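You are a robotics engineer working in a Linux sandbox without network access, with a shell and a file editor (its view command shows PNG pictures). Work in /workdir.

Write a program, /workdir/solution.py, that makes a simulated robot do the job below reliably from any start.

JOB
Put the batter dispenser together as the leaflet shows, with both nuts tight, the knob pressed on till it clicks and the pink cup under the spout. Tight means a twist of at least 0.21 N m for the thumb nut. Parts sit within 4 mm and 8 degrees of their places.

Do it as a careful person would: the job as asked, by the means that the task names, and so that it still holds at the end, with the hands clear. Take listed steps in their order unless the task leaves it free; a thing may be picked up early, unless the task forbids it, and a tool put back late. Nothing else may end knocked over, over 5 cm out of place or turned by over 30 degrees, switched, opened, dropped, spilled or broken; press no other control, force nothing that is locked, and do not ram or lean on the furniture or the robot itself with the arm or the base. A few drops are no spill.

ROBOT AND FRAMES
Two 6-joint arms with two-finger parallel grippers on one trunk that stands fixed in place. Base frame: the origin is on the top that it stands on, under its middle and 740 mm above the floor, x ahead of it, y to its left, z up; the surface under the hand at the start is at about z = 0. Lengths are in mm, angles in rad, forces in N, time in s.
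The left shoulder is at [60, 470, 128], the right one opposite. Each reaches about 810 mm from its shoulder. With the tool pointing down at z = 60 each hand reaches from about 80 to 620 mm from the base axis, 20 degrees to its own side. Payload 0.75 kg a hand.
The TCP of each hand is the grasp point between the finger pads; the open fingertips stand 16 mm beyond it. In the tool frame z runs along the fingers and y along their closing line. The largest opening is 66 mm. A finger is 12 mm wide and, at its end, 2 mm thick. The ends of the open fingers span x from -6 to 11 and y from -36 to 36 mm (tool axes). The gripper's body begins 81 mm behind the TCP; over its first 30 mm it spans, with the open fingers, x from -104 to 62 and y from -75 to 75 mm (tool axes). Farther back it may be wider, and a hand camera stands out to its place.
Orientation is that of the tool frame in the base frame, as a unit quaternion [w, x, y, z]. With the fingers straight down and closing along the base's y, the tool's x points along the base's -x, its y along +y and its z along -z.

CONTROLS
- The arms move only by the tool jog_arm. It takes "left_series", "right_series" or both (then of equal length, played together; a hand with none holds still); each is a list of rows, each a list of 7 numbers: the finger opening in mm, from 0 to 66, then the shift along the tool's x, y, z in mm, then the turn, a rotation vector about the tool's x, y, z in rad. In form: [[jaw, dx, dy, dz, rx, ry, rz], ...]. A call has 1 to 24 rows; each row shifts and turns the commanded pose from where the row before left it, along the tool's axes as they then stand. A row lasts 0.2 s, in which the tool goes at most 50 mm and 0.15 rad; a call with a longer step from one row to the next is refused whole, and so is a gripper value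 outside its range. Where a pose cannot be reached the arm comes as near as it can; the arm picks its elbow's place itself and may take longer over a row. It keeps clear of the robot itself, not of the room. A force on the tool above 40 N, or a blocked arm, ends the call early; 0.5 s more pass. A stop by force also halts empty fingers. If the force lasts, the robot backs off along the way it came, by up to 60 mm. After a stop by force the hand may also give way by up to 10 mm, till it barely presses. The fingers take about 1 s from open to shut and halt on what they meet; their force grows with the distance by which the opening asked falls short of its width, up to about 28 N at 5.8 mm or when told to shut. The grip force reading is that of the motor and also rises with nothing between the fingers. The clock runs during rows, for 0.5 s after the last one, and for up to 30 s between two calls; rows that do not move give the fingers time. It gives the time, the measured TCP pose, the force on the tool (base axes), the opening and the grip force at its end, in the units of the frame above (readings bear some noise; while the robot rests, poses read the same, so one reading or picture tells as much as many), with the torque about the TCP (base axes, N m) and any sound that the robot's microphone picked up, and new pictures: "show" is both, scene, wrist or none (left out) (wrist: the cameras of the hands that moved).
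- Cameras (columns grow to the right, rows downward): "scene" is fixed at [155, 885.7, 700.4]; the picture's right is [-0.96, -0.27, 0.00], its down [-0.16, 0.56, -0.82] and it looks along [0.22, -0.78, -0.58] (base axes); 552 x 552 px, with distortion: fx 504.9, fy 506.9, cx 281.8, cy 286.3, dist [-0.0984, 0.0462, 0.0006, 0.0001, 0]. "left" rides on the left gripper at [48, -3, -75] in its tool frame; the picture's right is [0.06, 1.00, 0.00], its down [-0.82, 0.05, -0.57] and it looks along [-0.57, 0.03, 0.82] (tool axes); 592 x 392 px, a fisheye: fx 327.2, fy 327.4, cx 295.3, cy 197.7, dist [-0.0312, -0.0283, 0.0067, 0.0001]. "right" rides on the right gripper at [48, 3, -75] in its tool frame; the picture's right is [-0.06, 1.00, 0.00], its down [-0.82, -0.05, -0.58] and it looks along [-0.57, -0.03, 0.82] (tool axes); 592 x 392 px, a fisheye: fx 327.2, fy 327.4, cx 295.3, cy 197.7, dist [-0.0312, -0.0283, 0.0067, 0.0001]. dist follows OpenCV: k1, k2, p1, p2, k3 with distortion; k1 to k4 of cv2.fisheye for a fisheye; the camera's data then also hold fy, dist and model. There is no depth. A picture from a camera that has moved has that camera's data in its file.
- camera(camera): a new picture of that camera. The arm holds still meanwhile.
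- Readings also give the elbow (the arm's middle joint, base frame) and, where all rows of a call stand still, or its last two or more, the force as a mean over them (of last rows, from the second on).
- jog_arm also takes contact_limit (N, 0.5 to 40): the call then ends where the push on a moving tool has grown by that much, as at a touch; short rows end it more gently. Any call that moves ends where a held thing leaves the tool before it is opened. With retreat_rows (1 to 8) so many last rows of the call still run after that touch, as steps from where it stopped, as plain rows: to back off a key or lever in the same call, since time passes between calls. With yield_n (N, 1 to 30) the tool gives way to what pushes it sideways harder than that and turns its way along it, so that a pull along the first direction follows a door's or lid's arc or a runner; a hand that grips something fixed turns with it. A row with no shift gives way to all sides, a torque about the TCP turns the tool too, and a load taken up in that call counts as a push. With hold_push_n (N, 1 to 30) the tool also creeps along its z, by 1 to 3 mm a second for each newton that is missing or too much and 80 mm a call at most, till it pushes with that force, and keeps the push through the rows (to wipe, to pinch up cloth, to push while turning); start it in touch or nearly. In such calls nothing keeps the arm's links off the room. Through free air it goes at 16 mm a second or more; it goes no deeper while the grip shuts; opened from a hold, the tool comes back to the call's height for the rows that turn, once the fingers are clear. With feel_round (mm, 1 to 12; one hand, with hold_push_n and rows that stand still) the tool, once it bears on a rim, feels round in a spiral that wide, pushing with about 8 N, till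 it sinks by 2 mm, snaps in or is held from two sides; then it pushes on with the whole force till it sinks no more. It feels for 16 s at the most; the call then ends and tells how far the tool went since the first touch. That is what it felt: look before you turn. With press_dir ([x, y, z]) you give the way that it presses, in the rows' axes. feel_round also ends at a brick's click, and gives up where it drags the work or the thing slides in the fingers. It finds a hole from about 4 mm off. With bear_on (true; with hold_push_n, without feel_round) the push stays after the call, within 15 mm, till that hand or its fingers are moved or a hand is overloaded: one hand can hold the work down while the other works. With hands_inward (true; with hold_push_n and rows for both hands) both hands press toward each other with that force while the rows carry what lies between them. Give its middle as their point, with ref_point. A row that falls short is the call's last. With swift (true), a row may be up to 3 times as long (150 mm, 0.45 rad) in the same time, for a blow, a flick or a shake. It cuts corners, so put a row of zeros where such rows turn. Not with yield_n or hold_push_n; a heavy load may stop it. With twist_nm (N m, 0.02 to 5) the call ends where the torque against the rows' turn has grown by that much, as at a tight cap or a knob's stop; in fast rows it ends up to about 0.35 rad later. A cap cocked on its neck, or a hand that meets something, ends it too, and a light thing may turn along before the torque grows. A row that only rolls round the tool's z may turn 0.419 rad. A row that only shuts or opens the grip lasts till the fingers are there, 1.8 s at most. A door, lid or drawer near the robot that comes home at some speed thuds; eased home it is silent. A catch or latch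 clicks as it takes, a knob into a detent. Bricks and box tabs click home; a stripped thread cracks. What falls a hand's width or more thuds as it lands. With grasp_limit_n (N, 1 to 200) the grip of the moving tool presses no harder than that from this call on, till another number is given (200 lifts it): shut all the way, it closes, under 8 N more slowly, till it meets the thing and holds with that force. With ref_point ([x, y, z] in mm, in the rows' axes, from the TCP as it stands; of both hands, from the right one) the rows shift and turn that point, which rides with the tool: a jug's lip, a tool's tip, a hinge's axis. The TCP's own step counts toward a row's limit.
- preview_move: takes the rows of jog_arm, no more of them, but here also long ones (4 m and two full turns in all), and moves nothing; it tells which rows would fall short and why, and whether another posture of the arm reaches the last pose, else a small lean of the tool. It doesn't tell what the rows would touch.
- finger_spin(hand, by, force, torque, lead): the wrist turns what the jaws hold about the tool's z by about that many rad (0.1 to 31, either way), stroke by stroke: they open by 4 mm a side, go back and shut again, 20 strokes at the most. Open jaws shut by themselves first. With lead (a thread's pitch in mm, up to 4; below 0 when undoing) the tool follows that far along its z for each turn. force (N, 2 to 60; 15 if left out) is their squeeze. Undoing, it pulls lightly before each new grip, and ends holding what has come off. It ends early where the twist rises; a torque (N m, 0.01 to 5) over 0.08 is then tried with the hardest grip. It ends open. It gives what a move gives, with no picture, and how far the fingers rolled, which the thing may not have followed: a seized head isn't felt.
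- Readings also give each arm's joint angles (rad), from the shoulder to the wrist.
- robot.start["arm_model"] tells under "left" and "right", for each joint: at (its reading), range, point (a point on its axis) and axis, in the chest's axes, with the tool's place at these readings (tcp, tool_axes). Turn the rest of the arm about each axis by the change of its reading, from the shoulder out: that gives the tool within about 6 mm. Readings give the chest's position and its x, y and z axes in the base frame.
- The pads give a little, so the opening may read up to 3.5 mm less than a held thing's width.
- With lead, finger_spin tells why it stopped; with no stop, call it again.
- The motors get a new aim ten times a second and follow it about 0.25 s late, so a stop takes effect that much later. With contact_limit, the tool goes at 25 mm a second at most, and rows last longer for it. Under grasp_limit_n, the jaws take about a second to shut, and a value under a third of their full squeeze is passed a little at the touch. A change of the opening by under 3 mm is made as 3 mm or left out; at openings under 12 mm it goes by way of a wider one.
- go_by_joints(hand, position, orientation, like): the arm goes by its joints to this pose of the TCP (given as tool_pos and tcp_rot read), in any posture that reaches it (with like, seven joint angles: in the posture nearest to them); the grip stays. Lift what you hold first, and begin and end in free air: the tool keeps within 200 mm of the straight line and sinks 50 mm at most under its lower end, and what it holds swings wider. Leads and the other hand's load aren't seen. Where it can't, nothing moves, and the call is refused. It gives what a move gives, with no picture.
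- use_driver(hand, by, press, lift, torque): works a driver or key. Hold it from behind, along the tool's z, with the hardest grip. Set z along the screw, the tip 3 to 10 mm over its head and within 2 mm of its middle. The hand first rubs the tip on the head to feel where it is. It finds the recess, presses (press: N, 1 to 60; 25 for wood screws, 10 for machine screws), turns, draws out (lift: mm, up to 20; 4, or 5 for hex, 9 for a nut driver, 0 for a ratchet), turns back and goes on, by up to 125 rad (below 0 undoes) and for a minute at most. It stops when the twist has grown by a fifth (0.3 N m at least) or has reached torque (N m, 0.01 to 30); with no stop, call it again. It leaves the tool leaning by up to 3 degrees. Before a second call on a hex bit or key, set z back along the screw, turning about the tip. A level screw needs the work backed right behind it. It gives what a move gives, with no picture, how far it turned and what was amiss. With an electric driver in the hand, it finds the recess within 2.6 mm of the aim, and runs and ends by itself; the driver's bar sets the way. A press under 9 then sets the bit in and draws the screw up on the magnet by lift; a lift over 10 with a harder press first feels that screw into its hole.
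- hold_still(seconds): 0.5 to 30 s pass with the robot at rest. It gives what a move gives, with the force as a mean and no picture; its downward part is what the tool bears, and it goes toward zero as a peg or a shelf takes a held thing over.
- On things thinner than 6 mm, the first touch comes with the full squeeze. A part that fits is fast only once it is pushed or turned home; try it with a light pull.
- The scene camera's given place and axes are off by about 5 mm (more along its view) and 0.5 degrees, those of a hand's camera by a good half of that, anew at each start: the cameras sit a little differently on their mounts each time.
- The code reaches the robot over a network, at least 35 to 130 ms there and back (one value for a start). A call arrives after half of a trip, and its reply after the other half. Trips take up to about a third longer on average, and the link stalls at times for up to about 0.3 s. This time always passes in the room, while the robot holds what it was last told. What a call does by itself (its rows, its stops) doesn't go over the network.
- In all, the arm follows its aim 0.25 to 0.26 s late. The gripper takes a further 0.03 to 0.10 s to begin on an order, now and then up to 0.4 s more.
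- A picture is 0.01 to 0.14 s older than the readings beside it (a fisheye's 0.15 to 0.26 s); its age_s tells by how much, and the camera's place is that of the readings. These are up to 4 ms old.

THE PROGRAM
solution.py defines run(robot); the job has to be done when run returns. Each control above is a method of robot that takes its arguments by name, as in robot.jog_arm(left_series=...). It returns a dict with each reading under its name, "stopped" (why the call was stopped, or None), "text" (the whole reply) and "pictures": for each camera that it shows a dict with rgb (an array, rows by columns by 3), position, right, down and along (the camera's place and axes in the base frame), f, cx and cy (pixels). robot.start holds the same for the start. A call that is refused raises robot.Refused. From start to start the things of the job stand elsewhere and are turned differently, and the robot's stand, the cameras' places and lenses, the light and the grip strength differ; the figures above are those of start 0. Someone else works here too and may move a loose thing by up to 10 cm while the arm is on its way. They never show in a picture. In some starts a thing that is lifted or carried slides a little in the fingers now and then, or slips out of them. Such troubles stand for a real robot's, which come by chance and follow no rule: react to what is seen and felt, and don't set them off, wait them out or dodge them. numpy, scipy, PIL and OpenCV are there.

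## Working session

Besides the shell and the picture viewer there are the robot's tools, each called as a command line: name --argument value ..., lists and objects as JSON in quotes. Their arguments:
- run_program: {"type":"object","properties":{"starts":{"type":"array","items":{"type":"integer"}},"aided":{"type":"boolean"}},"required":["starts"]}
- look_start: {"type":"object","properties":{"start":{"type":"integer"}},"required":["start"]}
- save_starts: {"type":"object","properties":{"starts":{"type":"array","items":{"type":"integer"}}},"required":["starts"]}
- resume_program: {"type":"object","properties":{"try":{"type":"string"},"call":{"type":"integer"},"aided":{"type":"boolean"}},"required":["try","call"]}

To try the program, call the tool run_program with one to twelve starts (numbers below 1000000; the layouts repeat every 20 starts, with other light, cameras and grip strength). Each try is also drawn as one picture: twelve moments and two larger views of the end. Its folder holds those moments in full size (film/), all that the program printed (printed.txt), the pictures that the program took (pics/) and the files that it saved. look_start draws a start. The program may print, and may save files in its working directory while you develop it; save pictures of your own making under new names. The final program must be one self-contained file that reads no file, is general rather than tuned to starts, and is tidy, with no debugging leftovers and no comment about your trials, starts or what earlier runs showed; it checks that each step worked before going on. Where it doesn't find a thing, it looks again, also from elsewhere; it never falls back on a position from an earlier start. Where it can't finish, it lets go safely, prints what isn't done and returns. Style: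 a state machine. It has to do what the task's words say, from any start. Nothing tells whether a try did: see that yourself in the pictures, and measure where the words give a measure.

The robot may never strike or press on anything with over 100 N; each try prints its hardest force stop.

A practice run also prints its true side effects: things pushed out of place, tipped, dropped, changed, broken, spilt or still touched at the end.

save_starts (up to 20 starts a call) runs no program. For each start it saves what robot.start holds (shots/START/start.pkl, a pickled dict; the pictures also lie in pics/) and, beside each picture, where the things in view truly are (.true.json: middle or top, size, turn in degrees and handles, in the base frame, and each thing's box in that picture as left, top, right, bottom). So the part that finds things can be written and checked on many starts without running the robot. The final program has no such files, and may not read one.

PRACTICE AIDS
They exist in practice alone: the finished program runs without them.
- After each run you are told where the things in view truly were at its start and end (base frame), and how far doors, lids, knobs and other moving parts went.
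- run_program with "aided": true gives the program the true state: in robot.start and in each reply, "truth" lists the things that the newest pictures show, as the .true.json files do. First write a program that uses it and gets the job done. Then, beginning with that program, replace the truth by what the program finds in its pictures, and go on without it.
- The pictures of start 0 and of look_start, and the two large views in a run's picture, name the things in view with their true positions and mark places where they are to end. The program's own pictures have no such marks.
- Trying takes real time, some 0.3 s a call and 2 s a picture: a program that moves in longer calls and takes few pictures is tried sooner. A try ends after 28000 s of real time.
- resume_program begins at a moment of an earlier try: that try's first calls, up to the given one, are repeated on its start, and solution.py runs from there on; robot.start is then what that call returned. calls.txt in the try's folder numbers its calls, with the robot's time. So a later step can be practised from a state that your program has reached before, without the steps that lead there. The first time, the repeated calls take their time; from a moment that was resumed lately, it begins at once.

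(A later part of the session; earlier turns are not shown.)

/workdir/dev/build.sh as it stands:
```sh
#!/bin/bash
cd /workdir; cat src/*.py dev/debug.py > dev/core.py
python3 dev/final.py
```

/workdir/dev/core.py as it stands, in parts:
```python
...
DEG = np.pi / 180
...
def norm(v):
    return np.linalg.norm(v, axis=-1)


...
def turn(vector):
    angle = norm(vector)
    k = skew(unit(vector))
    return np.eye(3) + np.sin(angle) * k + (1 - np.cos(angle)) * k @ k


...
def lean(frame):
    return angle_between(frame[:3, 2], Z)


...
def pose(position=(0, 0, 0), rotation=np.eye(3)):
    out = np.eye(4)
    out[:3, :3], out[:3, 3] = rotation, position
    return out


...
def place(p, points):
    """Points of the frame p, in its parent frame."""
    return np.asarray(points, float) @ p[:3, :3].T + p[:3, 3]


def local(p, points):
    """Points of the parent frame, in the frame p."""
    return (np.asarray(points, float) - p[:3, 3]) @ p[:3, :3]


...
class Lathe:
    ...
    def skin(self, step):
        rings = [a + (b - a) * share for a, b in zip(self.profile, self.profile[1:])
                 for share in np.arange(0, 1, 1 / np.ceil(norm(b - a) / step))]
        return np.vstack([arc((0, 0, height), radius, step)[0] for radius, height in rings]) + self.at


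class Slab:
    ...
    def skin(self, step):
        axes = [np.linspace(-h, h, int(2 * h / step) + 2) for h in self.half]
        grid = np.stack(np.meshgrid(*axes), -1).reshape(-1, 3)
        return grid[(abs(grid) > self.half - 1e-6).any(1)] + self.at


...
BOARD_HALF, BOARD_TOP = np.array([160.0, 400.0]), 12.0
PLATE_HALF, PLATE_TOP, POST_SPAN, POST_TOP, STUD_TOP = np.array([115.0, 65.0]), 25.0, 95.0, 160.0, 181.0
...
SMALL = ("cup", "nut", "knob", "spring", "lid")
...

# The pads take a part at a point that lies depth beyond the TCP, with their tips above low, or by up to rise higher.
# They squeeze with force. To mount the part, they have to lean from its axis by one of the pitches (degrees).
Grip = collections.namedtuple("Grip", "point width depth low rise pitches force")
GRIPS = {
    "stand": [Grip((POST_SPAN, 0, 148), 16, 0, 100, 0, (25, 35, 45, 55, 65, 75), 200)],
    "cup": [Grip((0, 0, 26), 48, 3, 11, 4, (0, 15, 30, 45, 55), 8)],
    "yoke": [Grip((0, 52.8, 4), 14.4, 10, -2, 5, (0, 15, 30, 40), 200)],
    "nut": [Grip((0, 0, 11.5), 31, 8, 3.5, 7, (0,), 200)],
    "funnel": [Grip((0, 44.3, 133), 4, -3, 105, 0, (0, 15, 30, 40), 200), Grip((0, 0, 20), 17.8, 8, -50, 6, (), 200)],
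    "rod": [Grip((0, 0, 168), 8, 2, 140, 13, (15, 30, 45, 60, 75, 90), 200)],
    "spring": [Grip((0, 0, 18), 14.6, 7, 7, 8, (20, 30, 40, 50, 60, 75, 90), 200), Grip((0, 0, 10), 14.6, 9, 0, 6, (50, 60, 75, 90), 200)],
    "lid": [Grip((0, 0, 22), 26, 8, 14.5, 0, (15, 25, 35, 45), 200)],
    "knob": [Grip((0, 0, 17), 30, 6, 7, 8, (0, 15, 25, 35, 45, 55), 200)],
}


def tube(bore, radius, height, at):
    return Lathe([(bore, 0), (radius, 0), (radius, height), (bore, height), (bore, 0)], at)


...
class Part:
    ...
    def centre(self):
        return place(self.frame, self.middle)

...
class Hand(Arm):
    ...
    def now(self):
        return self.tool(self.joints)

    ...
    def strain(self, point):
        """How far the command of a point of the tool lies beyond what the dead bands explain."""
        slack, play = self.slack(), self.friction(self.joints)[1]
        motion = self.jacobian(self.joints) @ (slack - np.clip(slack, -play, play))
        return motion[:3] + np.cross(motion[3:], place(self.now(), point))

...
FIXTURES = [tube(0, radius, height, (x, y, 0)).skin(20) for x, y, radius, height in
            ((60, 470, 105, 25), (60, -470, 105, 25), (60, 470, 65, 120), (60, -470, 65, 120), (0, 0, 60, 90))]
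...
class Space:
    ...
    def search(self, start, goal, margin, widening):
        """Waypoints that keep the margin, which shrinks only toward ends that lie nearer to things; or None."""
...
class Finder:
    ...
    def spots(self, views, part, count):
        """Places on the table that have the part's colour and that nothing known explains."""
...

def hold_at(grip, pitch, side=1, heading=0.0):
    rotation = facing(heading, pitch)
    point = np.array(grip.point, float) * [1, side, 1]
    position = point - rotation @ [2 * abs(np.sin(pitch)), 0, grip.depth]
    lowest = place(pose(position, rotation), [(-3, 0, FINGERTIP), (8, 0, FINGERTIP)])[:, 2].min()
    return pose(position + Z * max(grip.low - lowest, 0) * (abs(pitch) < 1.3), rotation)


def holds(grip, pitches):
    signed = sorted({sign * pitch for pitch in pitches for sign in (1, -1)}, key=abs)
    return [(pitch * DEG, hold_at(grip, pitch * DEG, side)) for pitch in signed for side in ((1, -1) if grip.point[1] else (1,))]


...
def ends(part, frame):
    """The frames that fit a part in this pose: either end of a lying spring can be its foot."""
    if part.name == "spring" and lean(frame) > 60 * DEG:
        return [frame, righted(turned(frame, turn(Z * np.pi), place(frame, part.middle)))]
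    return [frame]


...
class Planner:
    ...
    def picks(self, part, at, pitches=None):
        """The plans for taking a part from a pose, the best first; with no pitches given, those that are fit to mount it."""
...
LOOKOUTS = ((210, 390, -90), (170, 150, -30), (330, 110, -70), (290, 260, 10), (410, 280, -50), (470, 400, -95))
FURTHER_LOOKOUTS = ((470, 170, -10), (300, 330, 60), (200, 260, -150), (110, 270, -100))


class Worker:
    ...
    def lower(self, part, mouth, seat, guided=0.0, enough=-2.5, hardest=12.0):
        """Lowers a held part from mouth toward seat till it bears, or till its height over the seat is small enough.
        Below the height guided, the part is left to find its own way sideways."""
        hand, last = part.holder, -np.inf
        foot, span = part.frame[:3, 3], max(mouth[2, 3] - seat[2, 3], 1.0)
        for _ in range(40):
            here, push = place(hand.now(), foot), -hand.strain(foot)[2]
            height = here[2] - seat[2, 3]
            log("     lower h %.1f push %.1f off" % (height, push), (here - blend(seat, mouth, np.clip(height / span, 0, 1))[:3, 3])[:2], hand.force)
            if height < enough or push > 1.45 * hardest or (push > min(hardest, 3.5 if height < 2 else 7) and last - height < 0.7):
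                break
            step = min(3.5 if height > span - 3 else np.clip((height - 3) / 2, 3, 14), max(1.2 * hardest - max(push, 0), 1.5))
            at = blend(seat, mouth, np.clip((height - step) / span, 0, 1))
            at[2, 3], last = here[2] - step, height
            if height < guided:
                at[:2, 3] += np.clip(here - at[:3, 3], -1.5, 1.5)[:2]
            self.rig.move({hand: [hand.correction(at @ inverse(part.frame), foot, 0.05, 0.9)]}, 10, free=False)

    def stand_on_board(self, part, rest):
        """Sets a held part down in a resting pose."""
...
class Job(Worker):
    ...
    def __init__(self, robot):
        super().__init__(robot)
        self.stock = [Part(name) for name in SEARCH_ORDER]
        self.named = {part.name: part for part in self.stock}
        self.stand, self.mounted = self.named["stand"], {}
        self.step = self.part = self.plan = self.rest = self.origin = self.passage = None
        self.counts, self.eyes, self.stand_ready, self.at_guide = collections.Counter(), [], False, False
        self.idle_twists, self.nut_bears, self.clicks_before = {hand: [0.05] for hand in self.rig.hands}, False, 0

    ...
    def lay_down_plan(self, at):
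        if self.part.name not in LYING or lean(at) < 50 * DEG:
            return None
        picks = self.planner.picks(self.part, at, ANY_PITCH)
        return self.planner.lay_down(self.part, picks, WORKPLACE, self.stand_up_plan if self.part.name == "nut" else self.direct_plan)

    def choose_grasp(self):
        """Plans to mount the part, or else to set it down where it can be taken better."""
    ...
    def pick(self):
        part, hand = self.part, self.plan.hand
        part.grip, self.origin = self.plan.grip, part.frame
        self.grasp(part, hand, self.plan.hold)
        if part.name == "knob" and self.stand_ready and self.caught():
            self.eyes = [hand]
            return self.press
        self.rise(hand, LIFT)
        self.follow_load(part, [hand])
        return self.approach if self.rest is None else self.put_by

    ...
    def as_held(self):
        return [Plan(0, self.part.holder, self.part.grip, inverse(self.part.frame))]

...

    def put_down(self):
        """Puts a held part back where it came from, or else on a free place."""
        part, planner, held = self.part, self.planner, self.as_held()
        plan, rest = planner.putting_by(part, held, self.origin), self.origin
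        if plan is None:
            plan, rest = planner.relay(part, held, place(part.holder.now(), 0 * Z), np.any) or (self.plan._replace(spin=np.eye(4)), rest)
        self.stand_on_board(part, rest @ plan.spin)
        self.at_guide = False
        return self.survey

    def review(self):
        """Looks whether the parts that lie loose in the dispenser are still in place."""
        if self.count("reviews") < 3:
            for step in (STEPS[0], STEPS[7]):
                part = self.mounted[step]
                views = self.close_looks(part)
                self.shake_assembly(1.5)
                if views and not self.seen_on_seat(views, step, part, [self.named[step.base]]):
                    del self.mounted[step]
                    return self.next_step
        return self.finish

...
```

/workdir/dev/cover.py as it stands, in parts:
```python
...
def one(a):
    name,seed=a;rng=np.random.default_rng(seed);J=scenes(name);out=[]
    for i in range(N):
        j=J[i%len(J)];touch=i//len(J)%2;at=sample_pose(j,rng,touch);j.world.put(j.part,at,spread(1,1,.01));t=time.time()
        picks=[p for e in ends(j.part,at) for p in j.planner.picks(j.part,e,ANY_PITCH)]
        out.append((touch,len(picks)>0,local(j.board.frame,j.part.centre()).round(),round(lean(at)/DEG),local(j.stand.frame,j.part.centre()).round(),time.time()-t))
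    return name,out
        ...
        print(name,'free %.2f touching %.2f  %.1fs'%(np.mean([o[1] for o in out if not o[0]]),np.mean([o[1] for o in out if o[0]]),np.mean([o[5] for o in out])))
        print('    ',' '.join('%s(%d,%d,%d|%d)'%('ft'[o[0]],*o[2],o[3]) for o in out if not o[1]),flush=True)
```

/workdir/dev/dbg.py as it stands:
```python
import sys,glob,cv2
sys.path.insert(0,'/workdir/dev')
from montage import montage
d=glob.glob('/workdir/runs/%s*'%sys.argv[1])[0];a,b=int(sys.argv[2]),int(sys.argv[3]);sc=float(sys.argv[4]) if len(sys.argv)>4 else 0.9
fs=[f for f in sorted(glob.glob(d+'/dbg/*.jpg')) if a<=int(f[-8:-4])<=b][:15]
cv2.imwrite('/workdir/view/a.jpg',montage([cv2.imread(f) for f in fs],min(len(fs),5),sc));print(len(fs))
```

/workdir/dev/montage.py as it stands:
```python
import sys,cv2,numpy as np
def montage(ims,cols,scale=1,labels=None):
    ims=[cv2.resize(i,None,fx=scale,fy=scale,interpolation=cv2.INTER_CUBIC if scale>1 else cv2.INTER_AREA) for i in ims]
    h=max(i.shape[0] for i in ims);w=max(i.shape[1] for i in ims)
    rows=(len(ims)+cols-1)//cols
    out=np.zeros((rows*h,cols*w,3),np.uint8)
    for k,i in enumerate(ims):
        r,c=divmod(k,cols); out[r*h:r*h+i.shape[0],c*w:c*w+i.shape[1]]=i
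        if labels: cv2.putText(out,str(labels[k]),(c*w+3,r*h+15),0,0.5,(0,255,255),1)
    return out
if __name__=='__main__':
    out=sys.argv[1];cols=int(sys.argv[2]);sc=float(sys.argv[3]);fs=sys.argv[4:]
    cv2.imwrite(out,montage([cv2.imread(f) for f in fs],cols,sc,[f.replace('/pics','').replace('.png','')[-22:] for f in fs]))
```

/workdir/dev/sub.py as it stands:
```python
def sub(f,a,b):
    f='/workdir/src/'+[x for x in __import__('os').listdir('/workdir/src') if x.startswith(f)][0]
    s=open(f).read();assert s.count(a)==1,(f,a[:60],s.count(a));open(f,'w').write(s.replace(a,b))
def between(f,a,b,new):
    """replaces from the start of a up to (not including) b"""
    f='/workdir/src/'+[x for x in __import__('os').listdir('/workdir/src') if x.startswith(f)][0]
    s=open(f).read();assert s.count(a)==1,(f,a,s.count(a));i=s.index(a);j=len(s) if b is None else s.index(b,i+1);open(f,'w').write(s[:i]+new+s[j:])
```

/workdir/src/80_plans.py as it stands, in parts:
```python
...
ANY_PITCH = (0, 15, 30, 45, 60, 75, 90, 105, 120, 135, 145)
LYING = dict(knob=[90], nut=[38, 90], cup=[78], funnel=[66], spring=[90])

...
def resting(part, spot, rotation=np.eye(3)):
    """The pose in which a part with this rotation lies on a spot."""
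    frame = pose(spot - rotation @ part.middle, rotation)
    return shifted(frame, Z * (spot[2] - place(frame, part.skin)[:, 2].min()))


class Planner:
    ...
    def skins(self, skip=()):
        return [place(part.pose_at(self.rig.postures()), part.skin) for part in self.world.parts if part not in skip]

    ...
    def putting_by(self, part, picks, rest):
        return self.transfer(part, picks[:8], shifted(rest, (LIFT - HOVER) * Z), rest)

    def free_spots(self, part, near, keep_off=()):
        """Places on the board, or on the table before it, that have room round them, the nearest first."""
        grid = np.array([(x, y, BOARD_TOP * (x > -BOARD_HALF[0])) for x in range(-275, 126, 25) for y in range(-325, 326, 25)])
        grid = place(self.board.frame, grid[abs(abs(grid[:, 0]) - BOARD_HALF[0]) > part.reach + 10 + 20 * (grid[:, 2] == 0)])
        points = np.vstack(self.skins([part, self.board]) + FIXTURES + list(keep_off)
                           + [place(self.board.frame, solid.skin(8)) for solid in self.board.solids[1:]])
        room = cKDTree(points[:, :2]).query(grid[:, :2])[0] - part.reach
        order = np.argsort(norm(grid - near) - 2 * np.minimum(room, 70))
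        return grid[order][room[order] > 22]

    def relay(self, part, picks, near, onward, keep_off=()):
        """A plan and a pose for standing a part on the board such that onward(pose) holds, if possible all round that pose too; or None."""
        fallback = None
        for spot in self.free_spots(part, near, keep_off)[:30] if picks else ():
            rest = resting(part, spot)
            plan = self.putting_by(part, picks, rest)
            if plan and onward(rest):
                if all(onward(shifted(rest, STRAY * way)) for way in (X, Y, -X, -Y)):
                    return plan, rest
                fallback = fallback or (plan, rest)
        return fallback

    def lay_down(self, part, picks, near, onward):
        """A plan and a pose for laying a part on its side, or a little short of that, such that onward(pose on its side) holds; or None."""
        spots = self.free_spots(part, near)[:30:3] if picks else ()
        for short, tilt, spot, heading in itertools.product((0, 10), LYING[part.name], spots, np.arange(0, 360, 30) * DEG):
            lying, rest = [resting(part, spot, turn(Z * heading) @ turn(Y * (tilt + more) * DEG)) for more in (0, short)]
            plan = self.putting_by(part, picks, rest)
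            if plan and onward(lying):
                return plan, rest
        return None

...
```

```bash
cd /workdir; cat dev/sub.py; cat > /tmp/e1.py <<'E'
exec(open('/workdir/dev/sub.py').read())
between('80','    def free_spots(self','    def relay(self','''    def free_spots(self, part, near, rotation=np.eye(3), keep_off=()):
        """Places on the board, or on the table before it, where a part with this rotation has room round it, the nearest first."""
        grid = place(self.board.frame, np.array([(x, y, BOARD_TOP * (x > -BOARD_HALF[0])) for x in range(-275, 126, 25) for y in range(-325, 326, 25)]))
        shadows = grid[:, None] + (part.skin[::1 + len(part.skin) // 150] - part.middle) @ rotation.T
        x, y, _ = local(self.board.frame, shadows).T
        level = ((abs(x) < BOARD_HALF[0] - 14) & (abs(y) < BOARD_HALF[1] - 14)).all(0) | (x < -BOARD_HALF[0] - 34).all(0)
        points = np.vstack(self.skins([part, self.board]) + FIXTURES + list(keep_off)
                           + [place(self.board.frame, solid.skin(8)) for solid in self.board.solids[1:]])
        grid, room = grid[level], cKDTree(points[:, :2]).query(shadows[level][..., :2])[0].min(1)
        order = np.argsort(norm(grid - near) - 2 * np.minimum(room, 75))
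        return grid[order][room[order] > 26]

''')
sub('80','self.free_spots(part, near, keep_off)[:30]','self.free_spots(part, near, keep_off=keep_off)[:30]')
between('80','        spots = self.free_spots(part, near)[:30:3]','            plan = self.putting_by(part, picks, rest)\n            if plan and onward(lying)','''        spots = functools.cache(lambda tilt, heading: self.free_spots(part, near, turn(Z * heading) @ turn(Y * tilt * DEG))[:30:3])
        for short, tilt, rank, heading in itertools.product((0, 10), LYING[part.name] if picks else (), range(10), np.arange(0, 360, 30) * DEG):
            for spot in spots(tilt, heading)[rank:rank + 1]:
                lying, rest = [resting(part, spot, turn(Z * heading) @ turn(Y * (tilt + more) * DEG)) for more in (0, short)]
''')
sub('80','''            plan = self.putting_by(part, picks, rest)
            if plan and onward(lying):
                return plan, rest
''','''                plan = self.putting_by(part, picks, rest)
                if plan and onward(lying):
                    return plan, rest
''')
sub('80','funnel=[66], spring=[90])','funnel=[66], spring=[90], rod=[90], yoke=[0])')
sub('30','''(0, 15, 30, 45, 55), 8)],''','''(0, 15, 30, 45, 55), 8), Grip((0, 0, 8), 40, 8, -50, 4, (), 8)],''')
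sub('30','''(15, 30, 45, 60, 75, 90), 200)],
    "spring"''','''(15, 30, 45, 60, 75, 90), 200)] + [Grip((0, 0, z), 8, 2, -50, 13, (), 200) for z in (125, 72, 14)],
    "spring"''')
sub('90','''        if self.part.name not in LYING or lean(at) < 50 * DEG:
            return None''','''        if self.part.name not in LYING or (self.part.name in SMALL and lean(at) < 50 * DEG):
            return None''')
E
python3 /tmp/e1.py; bash dev/build.sh; sed -n 125,165p src/80_plans.py
```

```text
def sub(f,a,b):
    f='/workdir/src/'+[x for x in __import__('os').listdir('/workdir/src') if x.startswith(f)][0]
    s=open(f).read();assert s.count(a)==1,(f,a[:60],s.count(a));open(f,'w').write(s.replace(a,b))
def between(f,a,b,new):
    """replaces from the start of a up to (not including) b"""
    f='/workdir/src/'+[x for x in __import__('os').listdir('/workdir/src') if x.startswith(f)][0]
    s=open(f).read();assert s.count(a)==1,(f,a,s.count(a));i=s.index(a);j=len(s) if b is None else s.index(b,i+1);open(f,'w').write(s[:i]+new+s[j:])
unused []
undefined set()
2544 lines; longest 152
            put = all(plan.cost > pick.cost for plan in plans) and self.set_down(spaces(pick.hand, pick.grip), part, mouth, seat, pick.hold)
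            if put:
                plans.append(pick._replace(cost=pick.cost + put[0], spin=put[1]))
        return min(plans, key=lambda plan: plan.cost, default=None)

    def putting_by(self, part, picks, rest):
        return self.transfer(part, picks[:8], shifted(rest, (LIFT - HOVER) * Z), rest)

    def free_spots(self, part, near, rotation=np.eye(3), keep_off=()):
        """Places on the board, or on the table before it, where a part with this rotation has room round it, the nearest first."""
        grid = place(self.board.frame, np.array([(x, y, BOARD_TOP * (x > -BOARD_HALF[0])) for x in range(-275, 126, 25) for y in range(-325, 326, 25)]))
        shadows = grid[:, None] + (part.skin[::1 + len(part.skin) // 150] - part.middle) @ rotation.T
        x, y, _ = local(self.board.frame, shadows).T
        level = ((abs(x) < BOARD_HALF[0] - 14) & (abs(y) < BOARD_HALF[1] - 14)).all(0) | (x < -BOARD_HALF[0] - 34).all(0)
        points = np.vstack(self.skins([part, self.board]) + FIXTURES + list(keep_off)
                           + [place(self.board.frame, solid.skin(8)) for solid in self.board.solids[1:]])
        grid, room = grid[level], cKDTree(points[:, :2]).query(shadows[level][..., :2])[0].min(1)
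        order = np.argsort(norm(grid - near) - 2 * np.minimum(room, 75))
        return grid[order][room[order] > 26]

    def relay(self, part, picks, near, onward, keep_off=()):
        """A plan and a pose for standing a part on the board such that onward(pose) holds, if possible all round that pose too; or None."""
        fallback = None
        for spot in self.free_spots(part, near, keep_off=keep_off)[:30] if picks else ():
            rest = resting(part, spot)
            plan = self.putting_by(part, picks, rest)
            if plan and onward(rest):
                if all(onward(shifted(rest, STRAY * way)) for way in (X, Y, -X, -Y)):
                    return plan, rest
                fallback = fallback or (plan, rest)
        return fallback

    def lay_down(self, part, picks, near, onward):
        """A plan and a pose for laying a part on its side, or a little short of that, such that onward(pose on its side) holds; or None."""
        spots = functools.cache(lambda tilt, heading: self.free_spots(part, near, turn(Z * heading) @ turn(Y * tilt * DEG))[:30:3])
        for short, tilt, rank, heading in itertools.product((0, 10), LYING[part.name] if picks else (), range(10), np.arange(0, 360, 30) * DEG):
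            for spot in spots(tilt, heading)[rank:rank + 1]:
                lying, rest = [resting(part, spot, turn(Z * heading) @ turn(Y * (tilt + more) * DEG)) for more in (0, short)]
                plan = self.putting_by(part, picks, rest)
                if plan and onward(lying):
                    return plan, rest
```

```bash
cd /workdir; python3 - <<'E'
s=open('dev/cover.py').read()
s=s.replace("""        picks=[p for e in ends(j.part,at) for p in j.planner.picks(j.part,e,ANY_PITCH)]
        out.append((touch,len(picks)>0,local(j.board.frame,j.part.centre()).round(),round(lean(at)/DEG),local(j.stand.frame,j.part.centre()).round(),time.time()-t))""",
"""        c=j.part.centre();picks=[p for e in ends(j.part,at) for p in j.planner.picks(j.part,e,ANY_PITCH)]
        try: j.choose_grasp();ok=True
        except Trouble: ok=False
        out.append((touch,ok,local(j.board.frame,c).round(),round(lean(at)/DEG),c.round(),time.time()-t,len(picks)))""")
s=s.replace("'%s(%d,%d,%d|%d)'%('ft'[o[0]],*o[2],o[3])","'%s(%d,%d,%d|%d|w %d,%d|%d)'%('ft'[o[0]],*o[2],o[3],*o[4][:2],o[6])")
open('dev/cover.py','w').write(s)
E
grep -n "def fix_job" -A16 dev/debug.py; time OMP_NUM_THREADS=1 timeout 560 python3 dev/cover.py 24 nut knob rod cup
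```

```text
89:def fix_job(job):
90-    new=lambda s:[t for t in STEPS if t.name==s[1] and np.sign(t.seat[0])==np.sign(s[5][0])][0]
91-    job.mounted={new(s):p for s,p in job.mounted.items()}
92-    if job.step: job.step=new(job.step)
93-    job.rig.clicks=getattr(job.rig,'clicks',0)
94-    for p in job.stock+[job.board]: p.held_solids=getattr(p,'held_solids',p.solids)
95-    for h in job.rig.hands: h.last_gape=getattr(h,'last_gape',47.);h.hues=getattr(h,'hues',np.zeros((201,201)))
96-    for k,v in dict(at_guide=False,origin=None,counts=collections.Counter(),stand_ready=True,clicks_before=0,idle_twists={h:[0.05] for h in job.rig.hands}).items():
97-        if not hasattr(job,k): setattr(job,k,v)
98-_play=Rig.play
99-def _pl(s,tracks,stride=35.0,rest=1,**o):
100-    b={h:(h.joints,h.command,h.drift.copy()) for h in tracks}
101-    try: _play(s,tracks,stride,rest,**o)
102-    finally:
103-        r=s.robot.last
104-        with open('trace.pkl','ab') as f:
105-            for h in tracks: pickle.dump(dict(n=_N[0],hand=h.name,q0=b[h][0],c0=b[h][1],drift=b[h][2],q=h.joints,c=h.command,stride=stride,rest=rest,f=r[h.name+'_wrist_force'],t=r[h.name+'_ft_torque'],
nut free 0.83 touching 0.83  6.6s
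     f(71,-130,28|90|w 438,-108|0) t(69,-11,21|0|w 437,11|0) t(12,-221,28|90|w 378,-198|0) f(75,-93,21|180|w 410,-163|0)
knob free 0.83 touching 0.58  3.7s
     f(73,-130,27|75|w 439,-108|0) t(77,-208,27|90|w 409,-277|0) t(55,-6,25|0|w 422,19|0) t(-77,-157,27|75|w 289,-134|0) f(-100,-46,50|180|w 268,-20|0) t(-93,-130,27|90|w 274,-105|0) t(-322,32,15|75|w 45,57|0)
rod free 1.00 touching 1.00  9.7s
     
cup free 0.92 touching 0.92  5.0s
     f(74,-94,27|180|w 409,-163|0) t(81,-147,27|0|w 448,-125|0)
real	5m24.009s
user	9m53.139s
sys	0m0.940s
```

```bash
cd /workdir; grep -n "def arm_drops" -A28 dev/debug.py; grep -n "def facing" -A6 src/10_geometry.py; python3 dev/sm.py 055 1196 | grep -n -i -B2 -A3 trouble; grep -n -B14 -A8 "TROUBLE" runs/055_start1196/log.txt | cut -c1-200
```

```text
130:def arm_drops(count):
131-    seed=int(os.getcwd().split('start')[-1]);DROP['dice']=np.random.default_rng(seed);DROP['steps']=set(DROP['dice'].permutation(9)[:count].tolist());log('DROPS',DROP['steps'])
108:def facing(yaw, pitch=0.0):
109-    """Tool axes: fingers down, then raised by pitch toward the heading yaw."""
110-    return turn(Z * yaw) @ turn(-Y * pitch) @ np.diag([-1.0, 1.0, -1.0])
111-
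112-
113-def wrap(angle):
114-    return (angle + np.pi) % (2 * np.pi) - np.pi
4-   67 245 carried [(array([ 1. , -0.4, 1.4]), array([ 5.3, -6.5, 2.9]), 15.5), (array([ 6.3, -3.3, 1. ]), array([ 2.5, 2.7, -5.2]), 15.8)]
5-survey@70 [143 cup] [192 yoke] put_by@210 tw-2. -1. 4. 3.] 
6:   359 615 TROUBLE the nut is not seen on its stud
7-survey@361 return_to_nut@392 tw. 31. 32. 32.] [475 first nut] feel[-0.4, -2.1, -5.4] tw. 28. 32. 33.] [661 second nut] [709 funnel] 
8:   726 1066 TROUBLE a pose is out of reach
9-put_down@728 survey@737 [808 rod] [859 spring] [915 lid] press18 [956 knob pressed] finish@964 
265- 344  597      twist -0.02 [ 2.7 -3.6  0.7] [ 0.2 -2.  21.8] 30.0
266- 345  598      twist 0.02 [ 1.  -1.4 -0.1] [-0.3 -1.8 21.6] 30.0
267- 346  600      twist 0.02 [ 4.2 -5.6 -0.3] [-0.7 -1.6 21.5] 30.0
268- 347  602      twist -0.01 [ 4.4 -5.3  0.4] [-0.7 -1.3 21.6] 30.0
269- 348  603      twist -0.02 [ 3.1 -3.4  0.2] [-0.9 -0.8 21.6] 30.0
270- 349  604      twist 0.00 [ 4.3 -7.   0.2] [-1.2 -0.4 21.7] 30.0
271- 350  605      twist -0.01 [ 4.2 -7.8  0.9] [-1.1  0.1 21.6] 30.0
272- 351  607      twist -0.02 [ 4.3 -6.8  1.7] [-1.1  0.6 21.6] 30.0
273- 352  608      twist -0.01 [ 1.2 -5.6 -0.1] [-0.9  1.2 21.7] 30.0
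274- 353  609      twist 0.04 [-0.9 -1.4 -0.5] [-0.8  1.7 21.7] 30.0
275- 354  611      twist 0.03 [-0.1 -2.3  0.3] [-0.7  2.  21.7] 30.0
276- 354  611    twists [10. -2.  1.  4. -2. -3.  2.  5.  0. -3. -3.  1. -3.  3.  6. -2.  2.  2. -1. -2.  0. -1. -2. -1.  4.  3.]
277- 354  611 STATE regrip the first nut tight
278- 359  615    follow stand 5 0.66 173 [52. 81. 76. 81. 16. 20.]
279: 359  615 TROUBLE the nut is not seen on its stud 
280- 359  615 STATE recover the first nut tight
281- 361  616 STATE survey the first nut tight
282- 388  643    board [365.7  27.2   0. ] [ 0.  -0.  -0.1] deg (np.float64(0.8204108681245859), 3018)
283- 388  646    follow stand 5 0.83 2747 [ 80.  80.  83.  60.  73.  84.  78.  91.  83.  88.  97.  93.  43.  54.  59.  53.   0.  40.  51.  54.   0.  67.   0.  65.  88.  97.  80.  90.   0.  70.  73.  9
284-  72.  92.  80.  83.  89.  91.  84.  78.  85.]
285- 388  654       rod bonus 0.02 support 0.74 787 [ 465.5 -157.9  106.1] tilt 0
286- 388  654 STATE next_step the first nut tight
287- 388  654 STATE search_guide the first nut tight
--
514- 709 1046 STATE next_step the funnel in the yoke
515- 713 1051       rod bonus 0.00 support 0.79 530 [ 465.2 -158.4  107. ] tilt 0
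516- 713 1052 STATE assess the rod in the funnel
517- 713 1052 STATE choose_grasp the rod in the funnel
518- 713 1052 plan right 0.51 pitch 45 None
519- 713 1052 STATE pick the rod in the funnel
520- 716 1056    follow rod 5 0.73 124 [73.]
521- 716 1056    follow rod 24 0.72 124 [72.]
522- 719 1058    follow rod 5 0.79 139 [79.]
523- 724 1062    grip opening 6.6
524- 726 1065    follow rod 5 0.7 115 [70.]
525- 726 1066    follow rod 24 0.84 115 [84.]
526- 726 1066    in hand [114.7   0.1 125.5] [  71.7 -123.2  -26.6] deg
527- 726 1066 STATE approach the rod in the funnel
528: 726 1066 TROUBLE a pose is out of reach 
529- 726 1066 STATE recover the rod in the funnel
530- 728 1068       rod bonus -0.12 support 0.39 134 [ 512.1 -114.6  203.2] tilt 63
531- 728 1068       rod bonus -0.10 support 0.40 168 [ 507.7 -123.3  190.7] tilt 53
532- 728 1068       rod bonus -0.07 support 0.32 223 [ 497.9 -131.1  180.5] tilt 40
533- 728 1068       rod bonus -0.05 support 0.32 229 [ 488.3 -140.2  173.4] tilt 28
534- 728 1068       rod bonus -0.02 support 0.62 145 [ 475.3 -150.6  165.9] tilt 18
535- 728 1068       rod bonus -0.00 support 0.87 115 [ 465.2 -160.2  168.1] tilt 4
536- 728 1068       rod bonus -0.02 support 0.56 87 [ 454.6 -169.9  170.5] tilt 9
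```

```bash
cd /workdir; sed -n 106,135p dev/debug.py; awk '$1>=612 && $1<=640' runs/048_start1010/log.txt | cut -c1-220 | head -40; python3 dev/dbg.py 048_start1010 620 636
```

```text
                load=next((p.name for p in s.world.parts if p.holder is h),None),text=r['text'] if _N[0]%40==0 else None,keys=list(r) if _N[0]%40==0 else None),f)
Rig.play=_pl

# ---- own drops, to test the recovery
DROP={}
_jog=Rig.jog
def _dropjog(s,series,**o):
    h=DROP.get('hand')
    if h in series:
        rows=np.array(series[h]);rows[max(DROP['left'],0):,0]=DROP['open'];DROP['left']-=len(rows);series={**series,h:rows}
    return _jog(s,series,**o)
Rig.jog=_dropjog
_go=Worker.go
def _dropgo(s,hand,goal,jaw=None):
    part=s.load(hand);k=len(getattr(s,'mounted',()))
    if part and k in DROP.get('steps',()) and s.stand_ready and travel(hand.joints,goal)>80:
        DROP['steps'].remove(k);n=max(travel(hand.joints,goal)/35,4)
        DROP.update(hand=hand,left=int(DROP['dice'].uniform(0,1.1)*n),open=min(66,hand.opening+14));log('DROP',part.name,DROP['left'],'of',int(n))
        try: _go(s,hand,goal,jaw)
        finally: DROP['hand']=None
        if hand.opening<part.grip.width+3 and part.name!='funnel': s.rig.set_jaws([hand],DROP['open'])
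        s.rig.set_jaws([hand],0);raise Trouble('dropped on purpose')
    _go(s,hand,goal,jaw)
Worker.go=_dropgo
def arm_drops(count):
    seed=int(os.getcwd().split('start')[-1]);DROP['dice']=np.random.default_rng(seed);DROP['steps']=set(DROP['dice'].permutation(9)[:count].tolist());log('DROPS',DROP['steps'])
 613  941    follow funnel 5 0.82 433 [82.]
 618  944    grip opening 16.7
 620  947    follow funnel 5 0.62 96 [62.]
 620  947    follow funnel 24 0.64 96 [64.]
 620  947    in hand [22.2 -0.2  8.7] [-120.3  -15.6  117.9] deg
 620  947 STATE put_by the funnel in the yoke
 623  956    follow funnel 5 0.56 96 [56. 83.]
 623  956    follow funnel 24 0.56 96 [56. 83.]
 626  958      lower h 4.7 push -0.4 off [-0.   0.2] [-0.7  0.6 -3.6]
 627  959      lower h 1.8 push -0.3 off [-0.   0.3] [ 0.8 -4.2 -0.6]
 628  960      lower h 0.6 push 0.8 off [0.1 0.5] [-0.5 -2.3  2.7]
 629  960      lower h -1.3 push 0.4 off [0.1 0.1] [ 0.9 -4.3  4.7]
 630  961      lower h -1.4 push 2.8 off [0.1 0.3] [-0.2 -6.6 13.7]
 631  962      lower h -2.3 push 4.6 off [0.4 0.7] [-0.2 -9.5 17.1]
 632  962      lower h -5.1 push 1.5 off [0.5 1. ] [-0.2 -7.3 18.8]
 633  963   <jog_arm> stopped in row 1 (right hand): the force on the tool passed its limit at 48 N (the readings are from after the stop); the commanded pose is now the measured one stops so far: 1, the hardest at 48 N 
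 633  963 TROUBLE a move was stopped: stopped in row 1 (right hand): the force on the tool passed its limit at 48 N (the readings are from after the stop); the commanded pose is now the measured one 
 633  963 STATE recover the funnel in the yoke
 634  963   <jog_arm> None stops so far: 1, the hardest at 48 N
 635  964   <jog_arm> None stops so far: 1, the hardest at 48 N
 635  964 STATE survey the funnel in the yoke
 636  965   <jog_arm> None stops so far: 1, the hardest at 48 N
 637  966   <jog_arm> None stops so far: 1, the hardest at 48 N
 639  968   <jog_arm> None stops so far: 1, the hardest at 48 N
4
```

View /workdir/view/a.jpg

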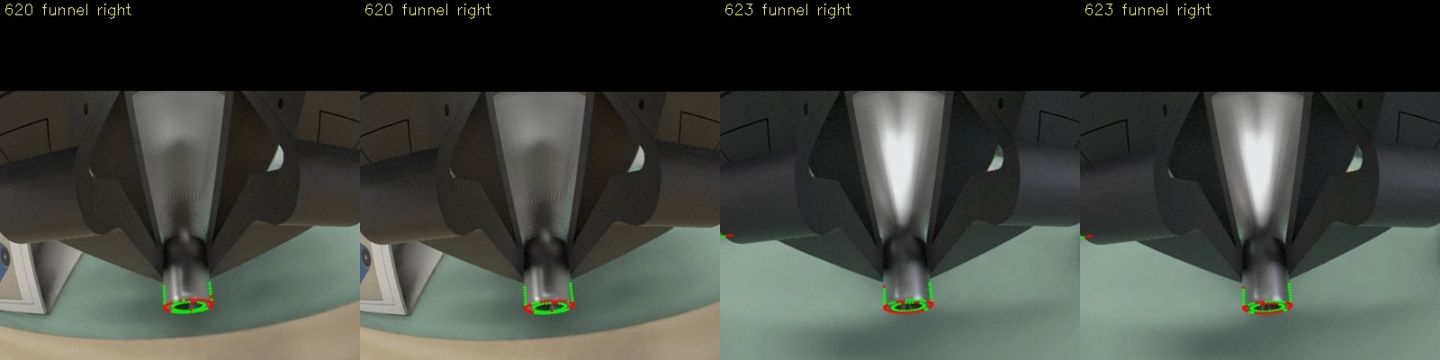

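```bash
cd /workdir; cat > /tmp/l1.py <<'E'
import re,glob,numpy as np
rows=[];
for f in glob.glob('/workdir/runs/0[45]*/log.txt'):
    st='';seq=[]
    for l in open(f):
        m=re.search(r'STATE (\w+) (.*)',l)
        if m:
            if seq: rows.append((f.split('/')[3],st,seq))
            st=m.group(1)+' '+m.group(2);seq=[]
        m=re.search(r'lower h (\S+) push (\S+) off \[.*?\] \[(.*?)\]',l)
        if m: seq.append((float(m.group(1)),float(m.group(2)),float(m.group(3).split()[2])))
for r,st,seq in rows:
    s=np.array(seq)
    if st.startswith('put_'): print(r,st[:22],' '.join('%.1f/%.0f/%.0f'%tuple(x) for x in seq))
A=np.array([x for r,st,seq in rows if st.startswith('insert') for x in seq]);print(len(A),np.percentile(A[A[:,1]<2,2],[50,90,99,100]),np.percentile(A[:,2],[50,90,99,100]))
E
python3 /tmp/l1.py | tail -50; sed -n 1,98p src/70_hand.py | grep -n "def strain" -A8
```

```text
055_start1113 put_by the cup in the  2.1/0/2 -0.0/0/-0 -0.7/2/3 -2.6/3/1
055_start1113 put_by the first nut t 4.6/1/-2 0.4/-1/-0 -0.8/1/2 -0.9/3/4 -1.1/4/6
055_start1113 put_by the second nut  4.7/-1/1 1.8/-0/0 0.2/0/6 0.1/1/5 0.2/5/6
046_start1049 put_by the cup in the  4.2/0/1 -2.4/-0/-0 -2.9/2/6
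047_start200 put_by the second nut  4.0/0/1 0.7/0/1 -0.6/0/2 -0.5/3/7 -0.6/5/8
055_start1055 put_by the second nut  2.5/-0/1 -0.7/0/1 -0.7/3/4 -0.9/6/10
047_start211 put_by the second nut  5.5/-1/0 1.5/-0/2 1.1/1/7 1.2/4/10
046_start1066 put_by the second nut  3.5/0/1 0.3/1/2 0.0/3/6 -0.1/6/10
047_start202 put_by the cup in the  4.4/-1/-3 2.3/-0/1 0.1/0/4 -2.3/0/5 -5.9/0/4
046_start195 put_by the second nut  5.1/-2/1 0.9/-2/-0 -1.3/-2/1 -1.3/1/6 -1.3/4/5
055_start1104 put_by the cup in the  3.6/-0/1 0.2/-0/0 0.0/2/2 -0.5/4/5
055_start1104 put_by the cup in the  5.4/-0/-3 4.1/0/-0 1.1/0/0 0.9/2/6 0.9/5/10
055_start1104 put_by the second nut  3.8/0/0 1.7/3/2 -0.9/4/4 -0.8/1/8 -0.8/3/12 -0.9/6/14
055_start1095 put_by the second nut  3.8/-0/0 3.2/3/-0 0.2/1/1 -0.0/4/10
046_start1025 put_by the second nut  3.8/-0/1 2.3/2/6 2.3/6/6 2.2/8/9
046_start196 put_by the first nut t 5.5/0/2 0.6/-0/1 -0.6/2/3 -0.5/2/5 -0.5/4/8
055_start1196 put_by the first nut t 4.0/1/2 1.3/1/3 -1.5/1/1 -1.7/3/7 -1.7/6/13
055_start1196 put_down the rod in th 4.2/0/2 1.1/0/4 0.8/3/4 0.7/5/6
046_start190 put_by the cup in the  6.8/-0/-2 4.9/-0/1 4.7/2/1 2.0/2/5 2.0/5/4 1.9/8/9
046_start190 put_by the second nut  6.3/1/2 2.1/0/2 -0.3/2/4 -0.3/4/6
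046_start190 put_by the funnel in t 5.1/0/-0 1.6/0/-1 -0.5/0/3 -2.1/0/6 -2.3/3/13 -3.2/5/18
048_start1010 put_by the cup in the  7.6/7/12 7.5/10/11
048_start1010 put_by the second nut  4.2/-1/1 -0.1/-1/-0 -0.7/0/3 -0.8/2/4 -0.9/5/7
048_start1010 put_by the funnel in t 4.7/-0/-4 1.8/-0/-1 0.6/1/3 -1.3/0/5 -1.4/3/14 -2.3/5/17 -5.1/2/19
048_start1010 put_down the spring ov 5.2/0/-0 0.3/0/1 -1.0/1/-1 -1.9/3/2 -5.3/1/2
055_start1038 put_by the second nut  4.5/-0/-1 3.7/2/2 -0.2/2/1 -0.8/4/4
046_start1008 put_by the cup in the  5.3/-0/-0 1.8/0/0 0.8/3/2 -0.3/4/2 -2.2/2/3 -2.5/4/8
046_start1008 put_by the cup in the  4.6/-1/0 0.9/-0/1 0.9/3/5 1.0/2/8 0.9/5/12
046_start1008 put_by the second nut  4.4/0/1 0.6/-0/1 -0.9/0/3 -0.9/3/7 -0.8/4/10
047_start204 put_by the cup in the  3.4/0/-0 -0.1/0/0 -0.2/2/2 -1.9/2/4 -2.9/3/5
047_start204 put_by the cup in the  4.3/-1/-0 1.5/-0/3 1.5/2/6 1.4/5/12
047_start204 put_by the second nut  4.3/0/2 0.0/-0/3 -0.1/3/7 -0.0/6/10
048_start1081 put_by the cup in the  5.3/-1/1 2.5/-0/0 1.6/2/3 1.5/5/4
048_start1081 put_by the cup in the  4.0/-0/0 2.8/1/2 -1.7/-0/2 -2.5/2/6
048_start1042 put_by the cup in the  4.6/-1/-2 1.0/0/4 -0.4/2/6 -3.8/-0/5
047_start201 put_by the cup in the  4.2/-1/1 1.2/-0/2 1.1/3/4 1.0/5/12
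047_start201 put_by the cup in the  4.2/-0/2 4.2/2/6 4.1/5/10 4.1/9/17
047_start201 put_by the first nut t 5.1/1/1 0.7/-1/1 0.3/2/5 0.4/1/12 0.2/3/14 0.1/6/17
047_start201 put_by the second nut  3.6/-0/1 2.8/2/8 3.1/5/12 2.9/8/16
047_start201 put_by the second nut  6.7/0/1 2.3/-0/1 2.2/3/6 2.3/5/11 2.3/8/10
048_start1063 put_by the second nut  5.7/0/2 1.2/-0/2 0.1/2/4 -0.0/4/8
047_start203 put_by the first nut t 5.4/-0/-3 4.9/0/1 1.6/0/1 1.6/3/2 1.6/5/6
047_start206 put_by the second nut  3.3/-0/-1 1.1/-1/0 -1.0/0/3 -1.0/3/7 -1.0/6/7
047_start206 put_down the funnel in 4.9/-1/-5 1.6/-2/-2 1.5/2/1 1.4/4/5
047_start206 put_down the funnel in 5.1/-0/-5 3.8/-0/-2 0.7/1/2 0.3/4/4
054_start1042 put_by the second nut  4.3/0/0 -1.0/0/0 -0.8/2/4 -0.8/5/8
048_start1014 put_by the second nut  7.6/0/0 5.3/0/0 1.8/-0/0 1.6/2/4 1.7/5/6
055_start1169 put_by the cup in the  4.3/-0/-2 3.2/-0/-1 0.3/-0/0 -1.1/2/1 -1.2/4/9
055_start1169 put_by the second nut  4.1/0/1 1.1/2/2 1.4/3/1 1.3/1/4 0.9/4/4
2017 [ 0.6    3.1    6.695 14.7  ] [ 1.2    5.04  13.384 20.4  ]
49:    def strain(self, point):
50-        """How far the command of a point of the tool lies beyond what the dead bands explain."""
51-        slack, play = self.slack(), self.friction(self.joints)[1]
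52-        motion = self.jacobian(self.joints) @ (slack - np.clip(slack, -play, play))
53-        return motion[:3] + np.cross(motion[3:], place(self.now(), point))
54-
55-    def spare_lift(self):
56-        """How much higher the hand may be told to go before its shoulder lags too far."""
57-        return (SHOULDER_LAG + self.command[1] - self.joints[1]) * norm((self.now()[:3, 3] - self.shoulder())[:2])
```

```bash
cd /workdir; cat > /tmp/e2.py <<'E'
exec(open('/workdir/dev/sub.py').read())
sub('86','here, push = place(hand.now(), foot), -hand.strain(foot)[2]','here, push = place(hand.now(), foot), max(-hand.strain(foot)[2], hand.force[2] - JOINT_FRICTION)')
sub('86','FURTHER_LOOKOUTS = ((470, 170, -10), (300, 330, 60), (200, 260, -150), (110, 270, -100))\n','FURTHER_LOOKOUTS = ((470, 170, -10), (300, 330, 60), (200, 260, -150), (110, 270, -100))\nJOINT_FRICTION = 6.0\n')
between('30','# The pads take a part','GRIPS = {','''# The pads take a part at a point that lies depth beyond the TCP, with their tips above low, or by up to rise higher.
# They squeeze with force, across the part's axis or on its ends. To mount the part, they have to lean from its axis
# by one of the pitches (degrees); a grip that has none only serves to move it.
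Grip = collections.namedtuple("Grip", "point width depth low rise pitches force on_ends", defaults=[(), 200, False])
''')
between('30','GRIPS = {','def tube','''GRIPS = {
    "stand": [Grip((POST_SPAN, 0, 148), 16, 0, 100, 0, (25, 35, 45, 55, 65, 75))],
    "cup": [Grip((0, 0, 26), 48, 3, 11, 4, (0, 15, 30, 45, 55), 8), Grip((0, 0, 8), 40, 8, -50, 4, (), 8)],
    "yoke": [Grip((0, 52.8, 4), 14.4, 10, -2, 5, (0, 15, 30, 40))],
    "nut": [Grip((0, 0, 11.5), 31, 8, 3.5, 7, (0,)), Grip((0, 0, 8.5), 17, 12, -50, 4, on_ends=True)],
    "funnel": [Grip((0, 44.3, 133), 4, -3, 105, 0, (0, 15, 30, 40)), Grip((0, 0, 20), 17.8, 8, -50, 6)],
    "rod": [Grip((0, 0, 168), 8, 2, 140, 13, (15, 30, 45, 60, 75, 90))] + [Grip((0, 0, height), 8, 2, -50, 13) for height in (125, 72, 14)],
    "spring": [Grip((0, 0, 18), 14.6, 7, 7, 8, (20, 30, 40, 50, 60, 75, 90)), Grip((0, 0, 10), 14.6, 9, 0, 6, (50, 60, 75, 90)),
               Grip((0, 0, 14), 25, 12, -50, 3, (), 3, True)],
    "lid": [Grip((0, 0, 22), 26, 8, 14.5, 0, (15, 25, 35, 45))],
    "knob": [Grip((0, 0, 17), 30, 6, 7, 8, (0, 15, 25, 35, 45, 55)), Grip((0, 0, 12.5), 25, 12, -50, 4, on_ends=True)],
}


''')
sub('80','''def holds(grip, pitches):
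''','''def holds(grip, pitches):
    if grip.on_ends:
        return [(np.pi / 2, hold_at(grip, np.pi / 2) @ pose(0 * Z, turn(Z * sense * np.pi / 2))) for sense in (1, -1) if pitches]
''')
sub('80','def hold_at(grip, pitch, side=1, heading=0.0):','def hold_at(grip, pitch, side=1, heading=0.0):')
between('90','    def put_down(self):','    def review(self):','''    def put_down(self):
        """Puts a held part back where it came from, or on a free place, or else with the hand where it took it."""
        part, planner, held = self.part, self.planner, self.as_held()
        plan = planner.putting_by(part, held, self.origin)
        plan, rest = (plan, self.origin) if plan else planner.relay(part, held, place(part.holder.now(), 0 * Z), np.any) or (None, None)
        if plan is None:
            plan, rest = held[0], self.taken_from @ part.frame
            rest[2, 3] += max(place(self.origin, part.skin)[:, 2].min() - place(rest, part.skin)[:, 2].min(), 0)
        self.stand_on_board(part, rest @ plan.spin)
        self.at_guide = False
        return self.survey

''')
sub('90','''        part.grip, self.origin = self.plan.grip, part.frame
''','''        part.grip, self.origin, self.taken_from = self.plan.grip, part.frame, part.frame @ self.plan.hold
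''')
sub('90','self.rest = self.origin = self.passage = None','self.rest = self.origin = self.taken_from = self.passage = None')
E
python3 /tmp/e2.py; bash dev/build.sh; grep -n "hold_at" src/*.py; grep -n "def load_job" -B12 -A12 dev/debug.py
```

```text
unused []
undefined set()
2551 lines; longest 152
src/80_plans.py:11:def hold_at(grip, pitch, side=1, heading=0.0):
src/80_plans.py:21:        return [(np.pi / 2, hold_at(grip, np.pi / 2) @ pose(0 * Z, turn(Z * sense * np.pi / 2))) for sense in (1, -1) if pitches]
src/80_plans.py:23:    return [(pitch * DEG, hold_at(grip, pitch * DEG, side)) for pitch in signed for side in ((1, -1) if grip.point[1] else (1,))]
src/82_stand.py:80:    holds = [hold_at(grip, pitch * DEG, 1, heading * DEG) for pitch in grip.pitches for heading in range(0, 360, 15)]
76-    for h,p in paths.items():
77-        if TRACE[0] and travel(p[-1],b[h][0])<25:
78-            log('       want',(p[-1]-b[h][0])*1e3,'cmd',(h.command-b[h][1])*1e3,'got',(h.joints-b[h][0])*1e3,'slack',b[h][2]*1e3,'play',h.friction(h.joints)[1][:3]*1e3)
79-Rig.move=_mv
80-def dev_load(robot): return dev_run(robot,lambda j,s:True)
81-
82-class _U(pickle.Unpickler):
83-    def find_class(s,m,n):
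84-        if n=='Step': return _OldStep
85-        return super().find_class(m,n)
86-class _OldStep(tuple):
87-    def __new__(c,*a): return tuple.__new__(c,a)
88:def load_job(f): return _U(open(f,'rb')).load()
89-def fix_job(job):
90-    new=lambda s:[t for t in STEPS if t.name==s[1] and np.sign(t.seat[0])==np.sign(s[5][0])][0]
91-    job.mounted={new(s):p for s,p in job.mounted.items()}
92-    if job.step: job.step=new(job.step)
93-    job.rig.clicks=getattr(job.rig,'clicks',0)
94-    for p in job.stock+[job.board]: p.held_solids=getattr(p,'held_solids',p.solids)
95-    for h in job.rig.hands: h.last_gape=getattr(h,'last_gape',47.);h.hues=getattr(h,'hues',np.zeros((201,201)))
96-    for k,v in dict(at_guide=False,origin=None,counts=collections.Counter(),stand_ready=True,clicks_before=0,idle_twists={h:[0.05] for h in job.rig.hands}).items():
97-        if not hasattr(job,k): setattr(job,k,v)
98-_play=Rig.play
99-def _pl(s,tracks,stride=35.0,rest=1,**o):
100-    b={h:(h.joints,h.command,h.drift.copy()) for h in tracks}
```

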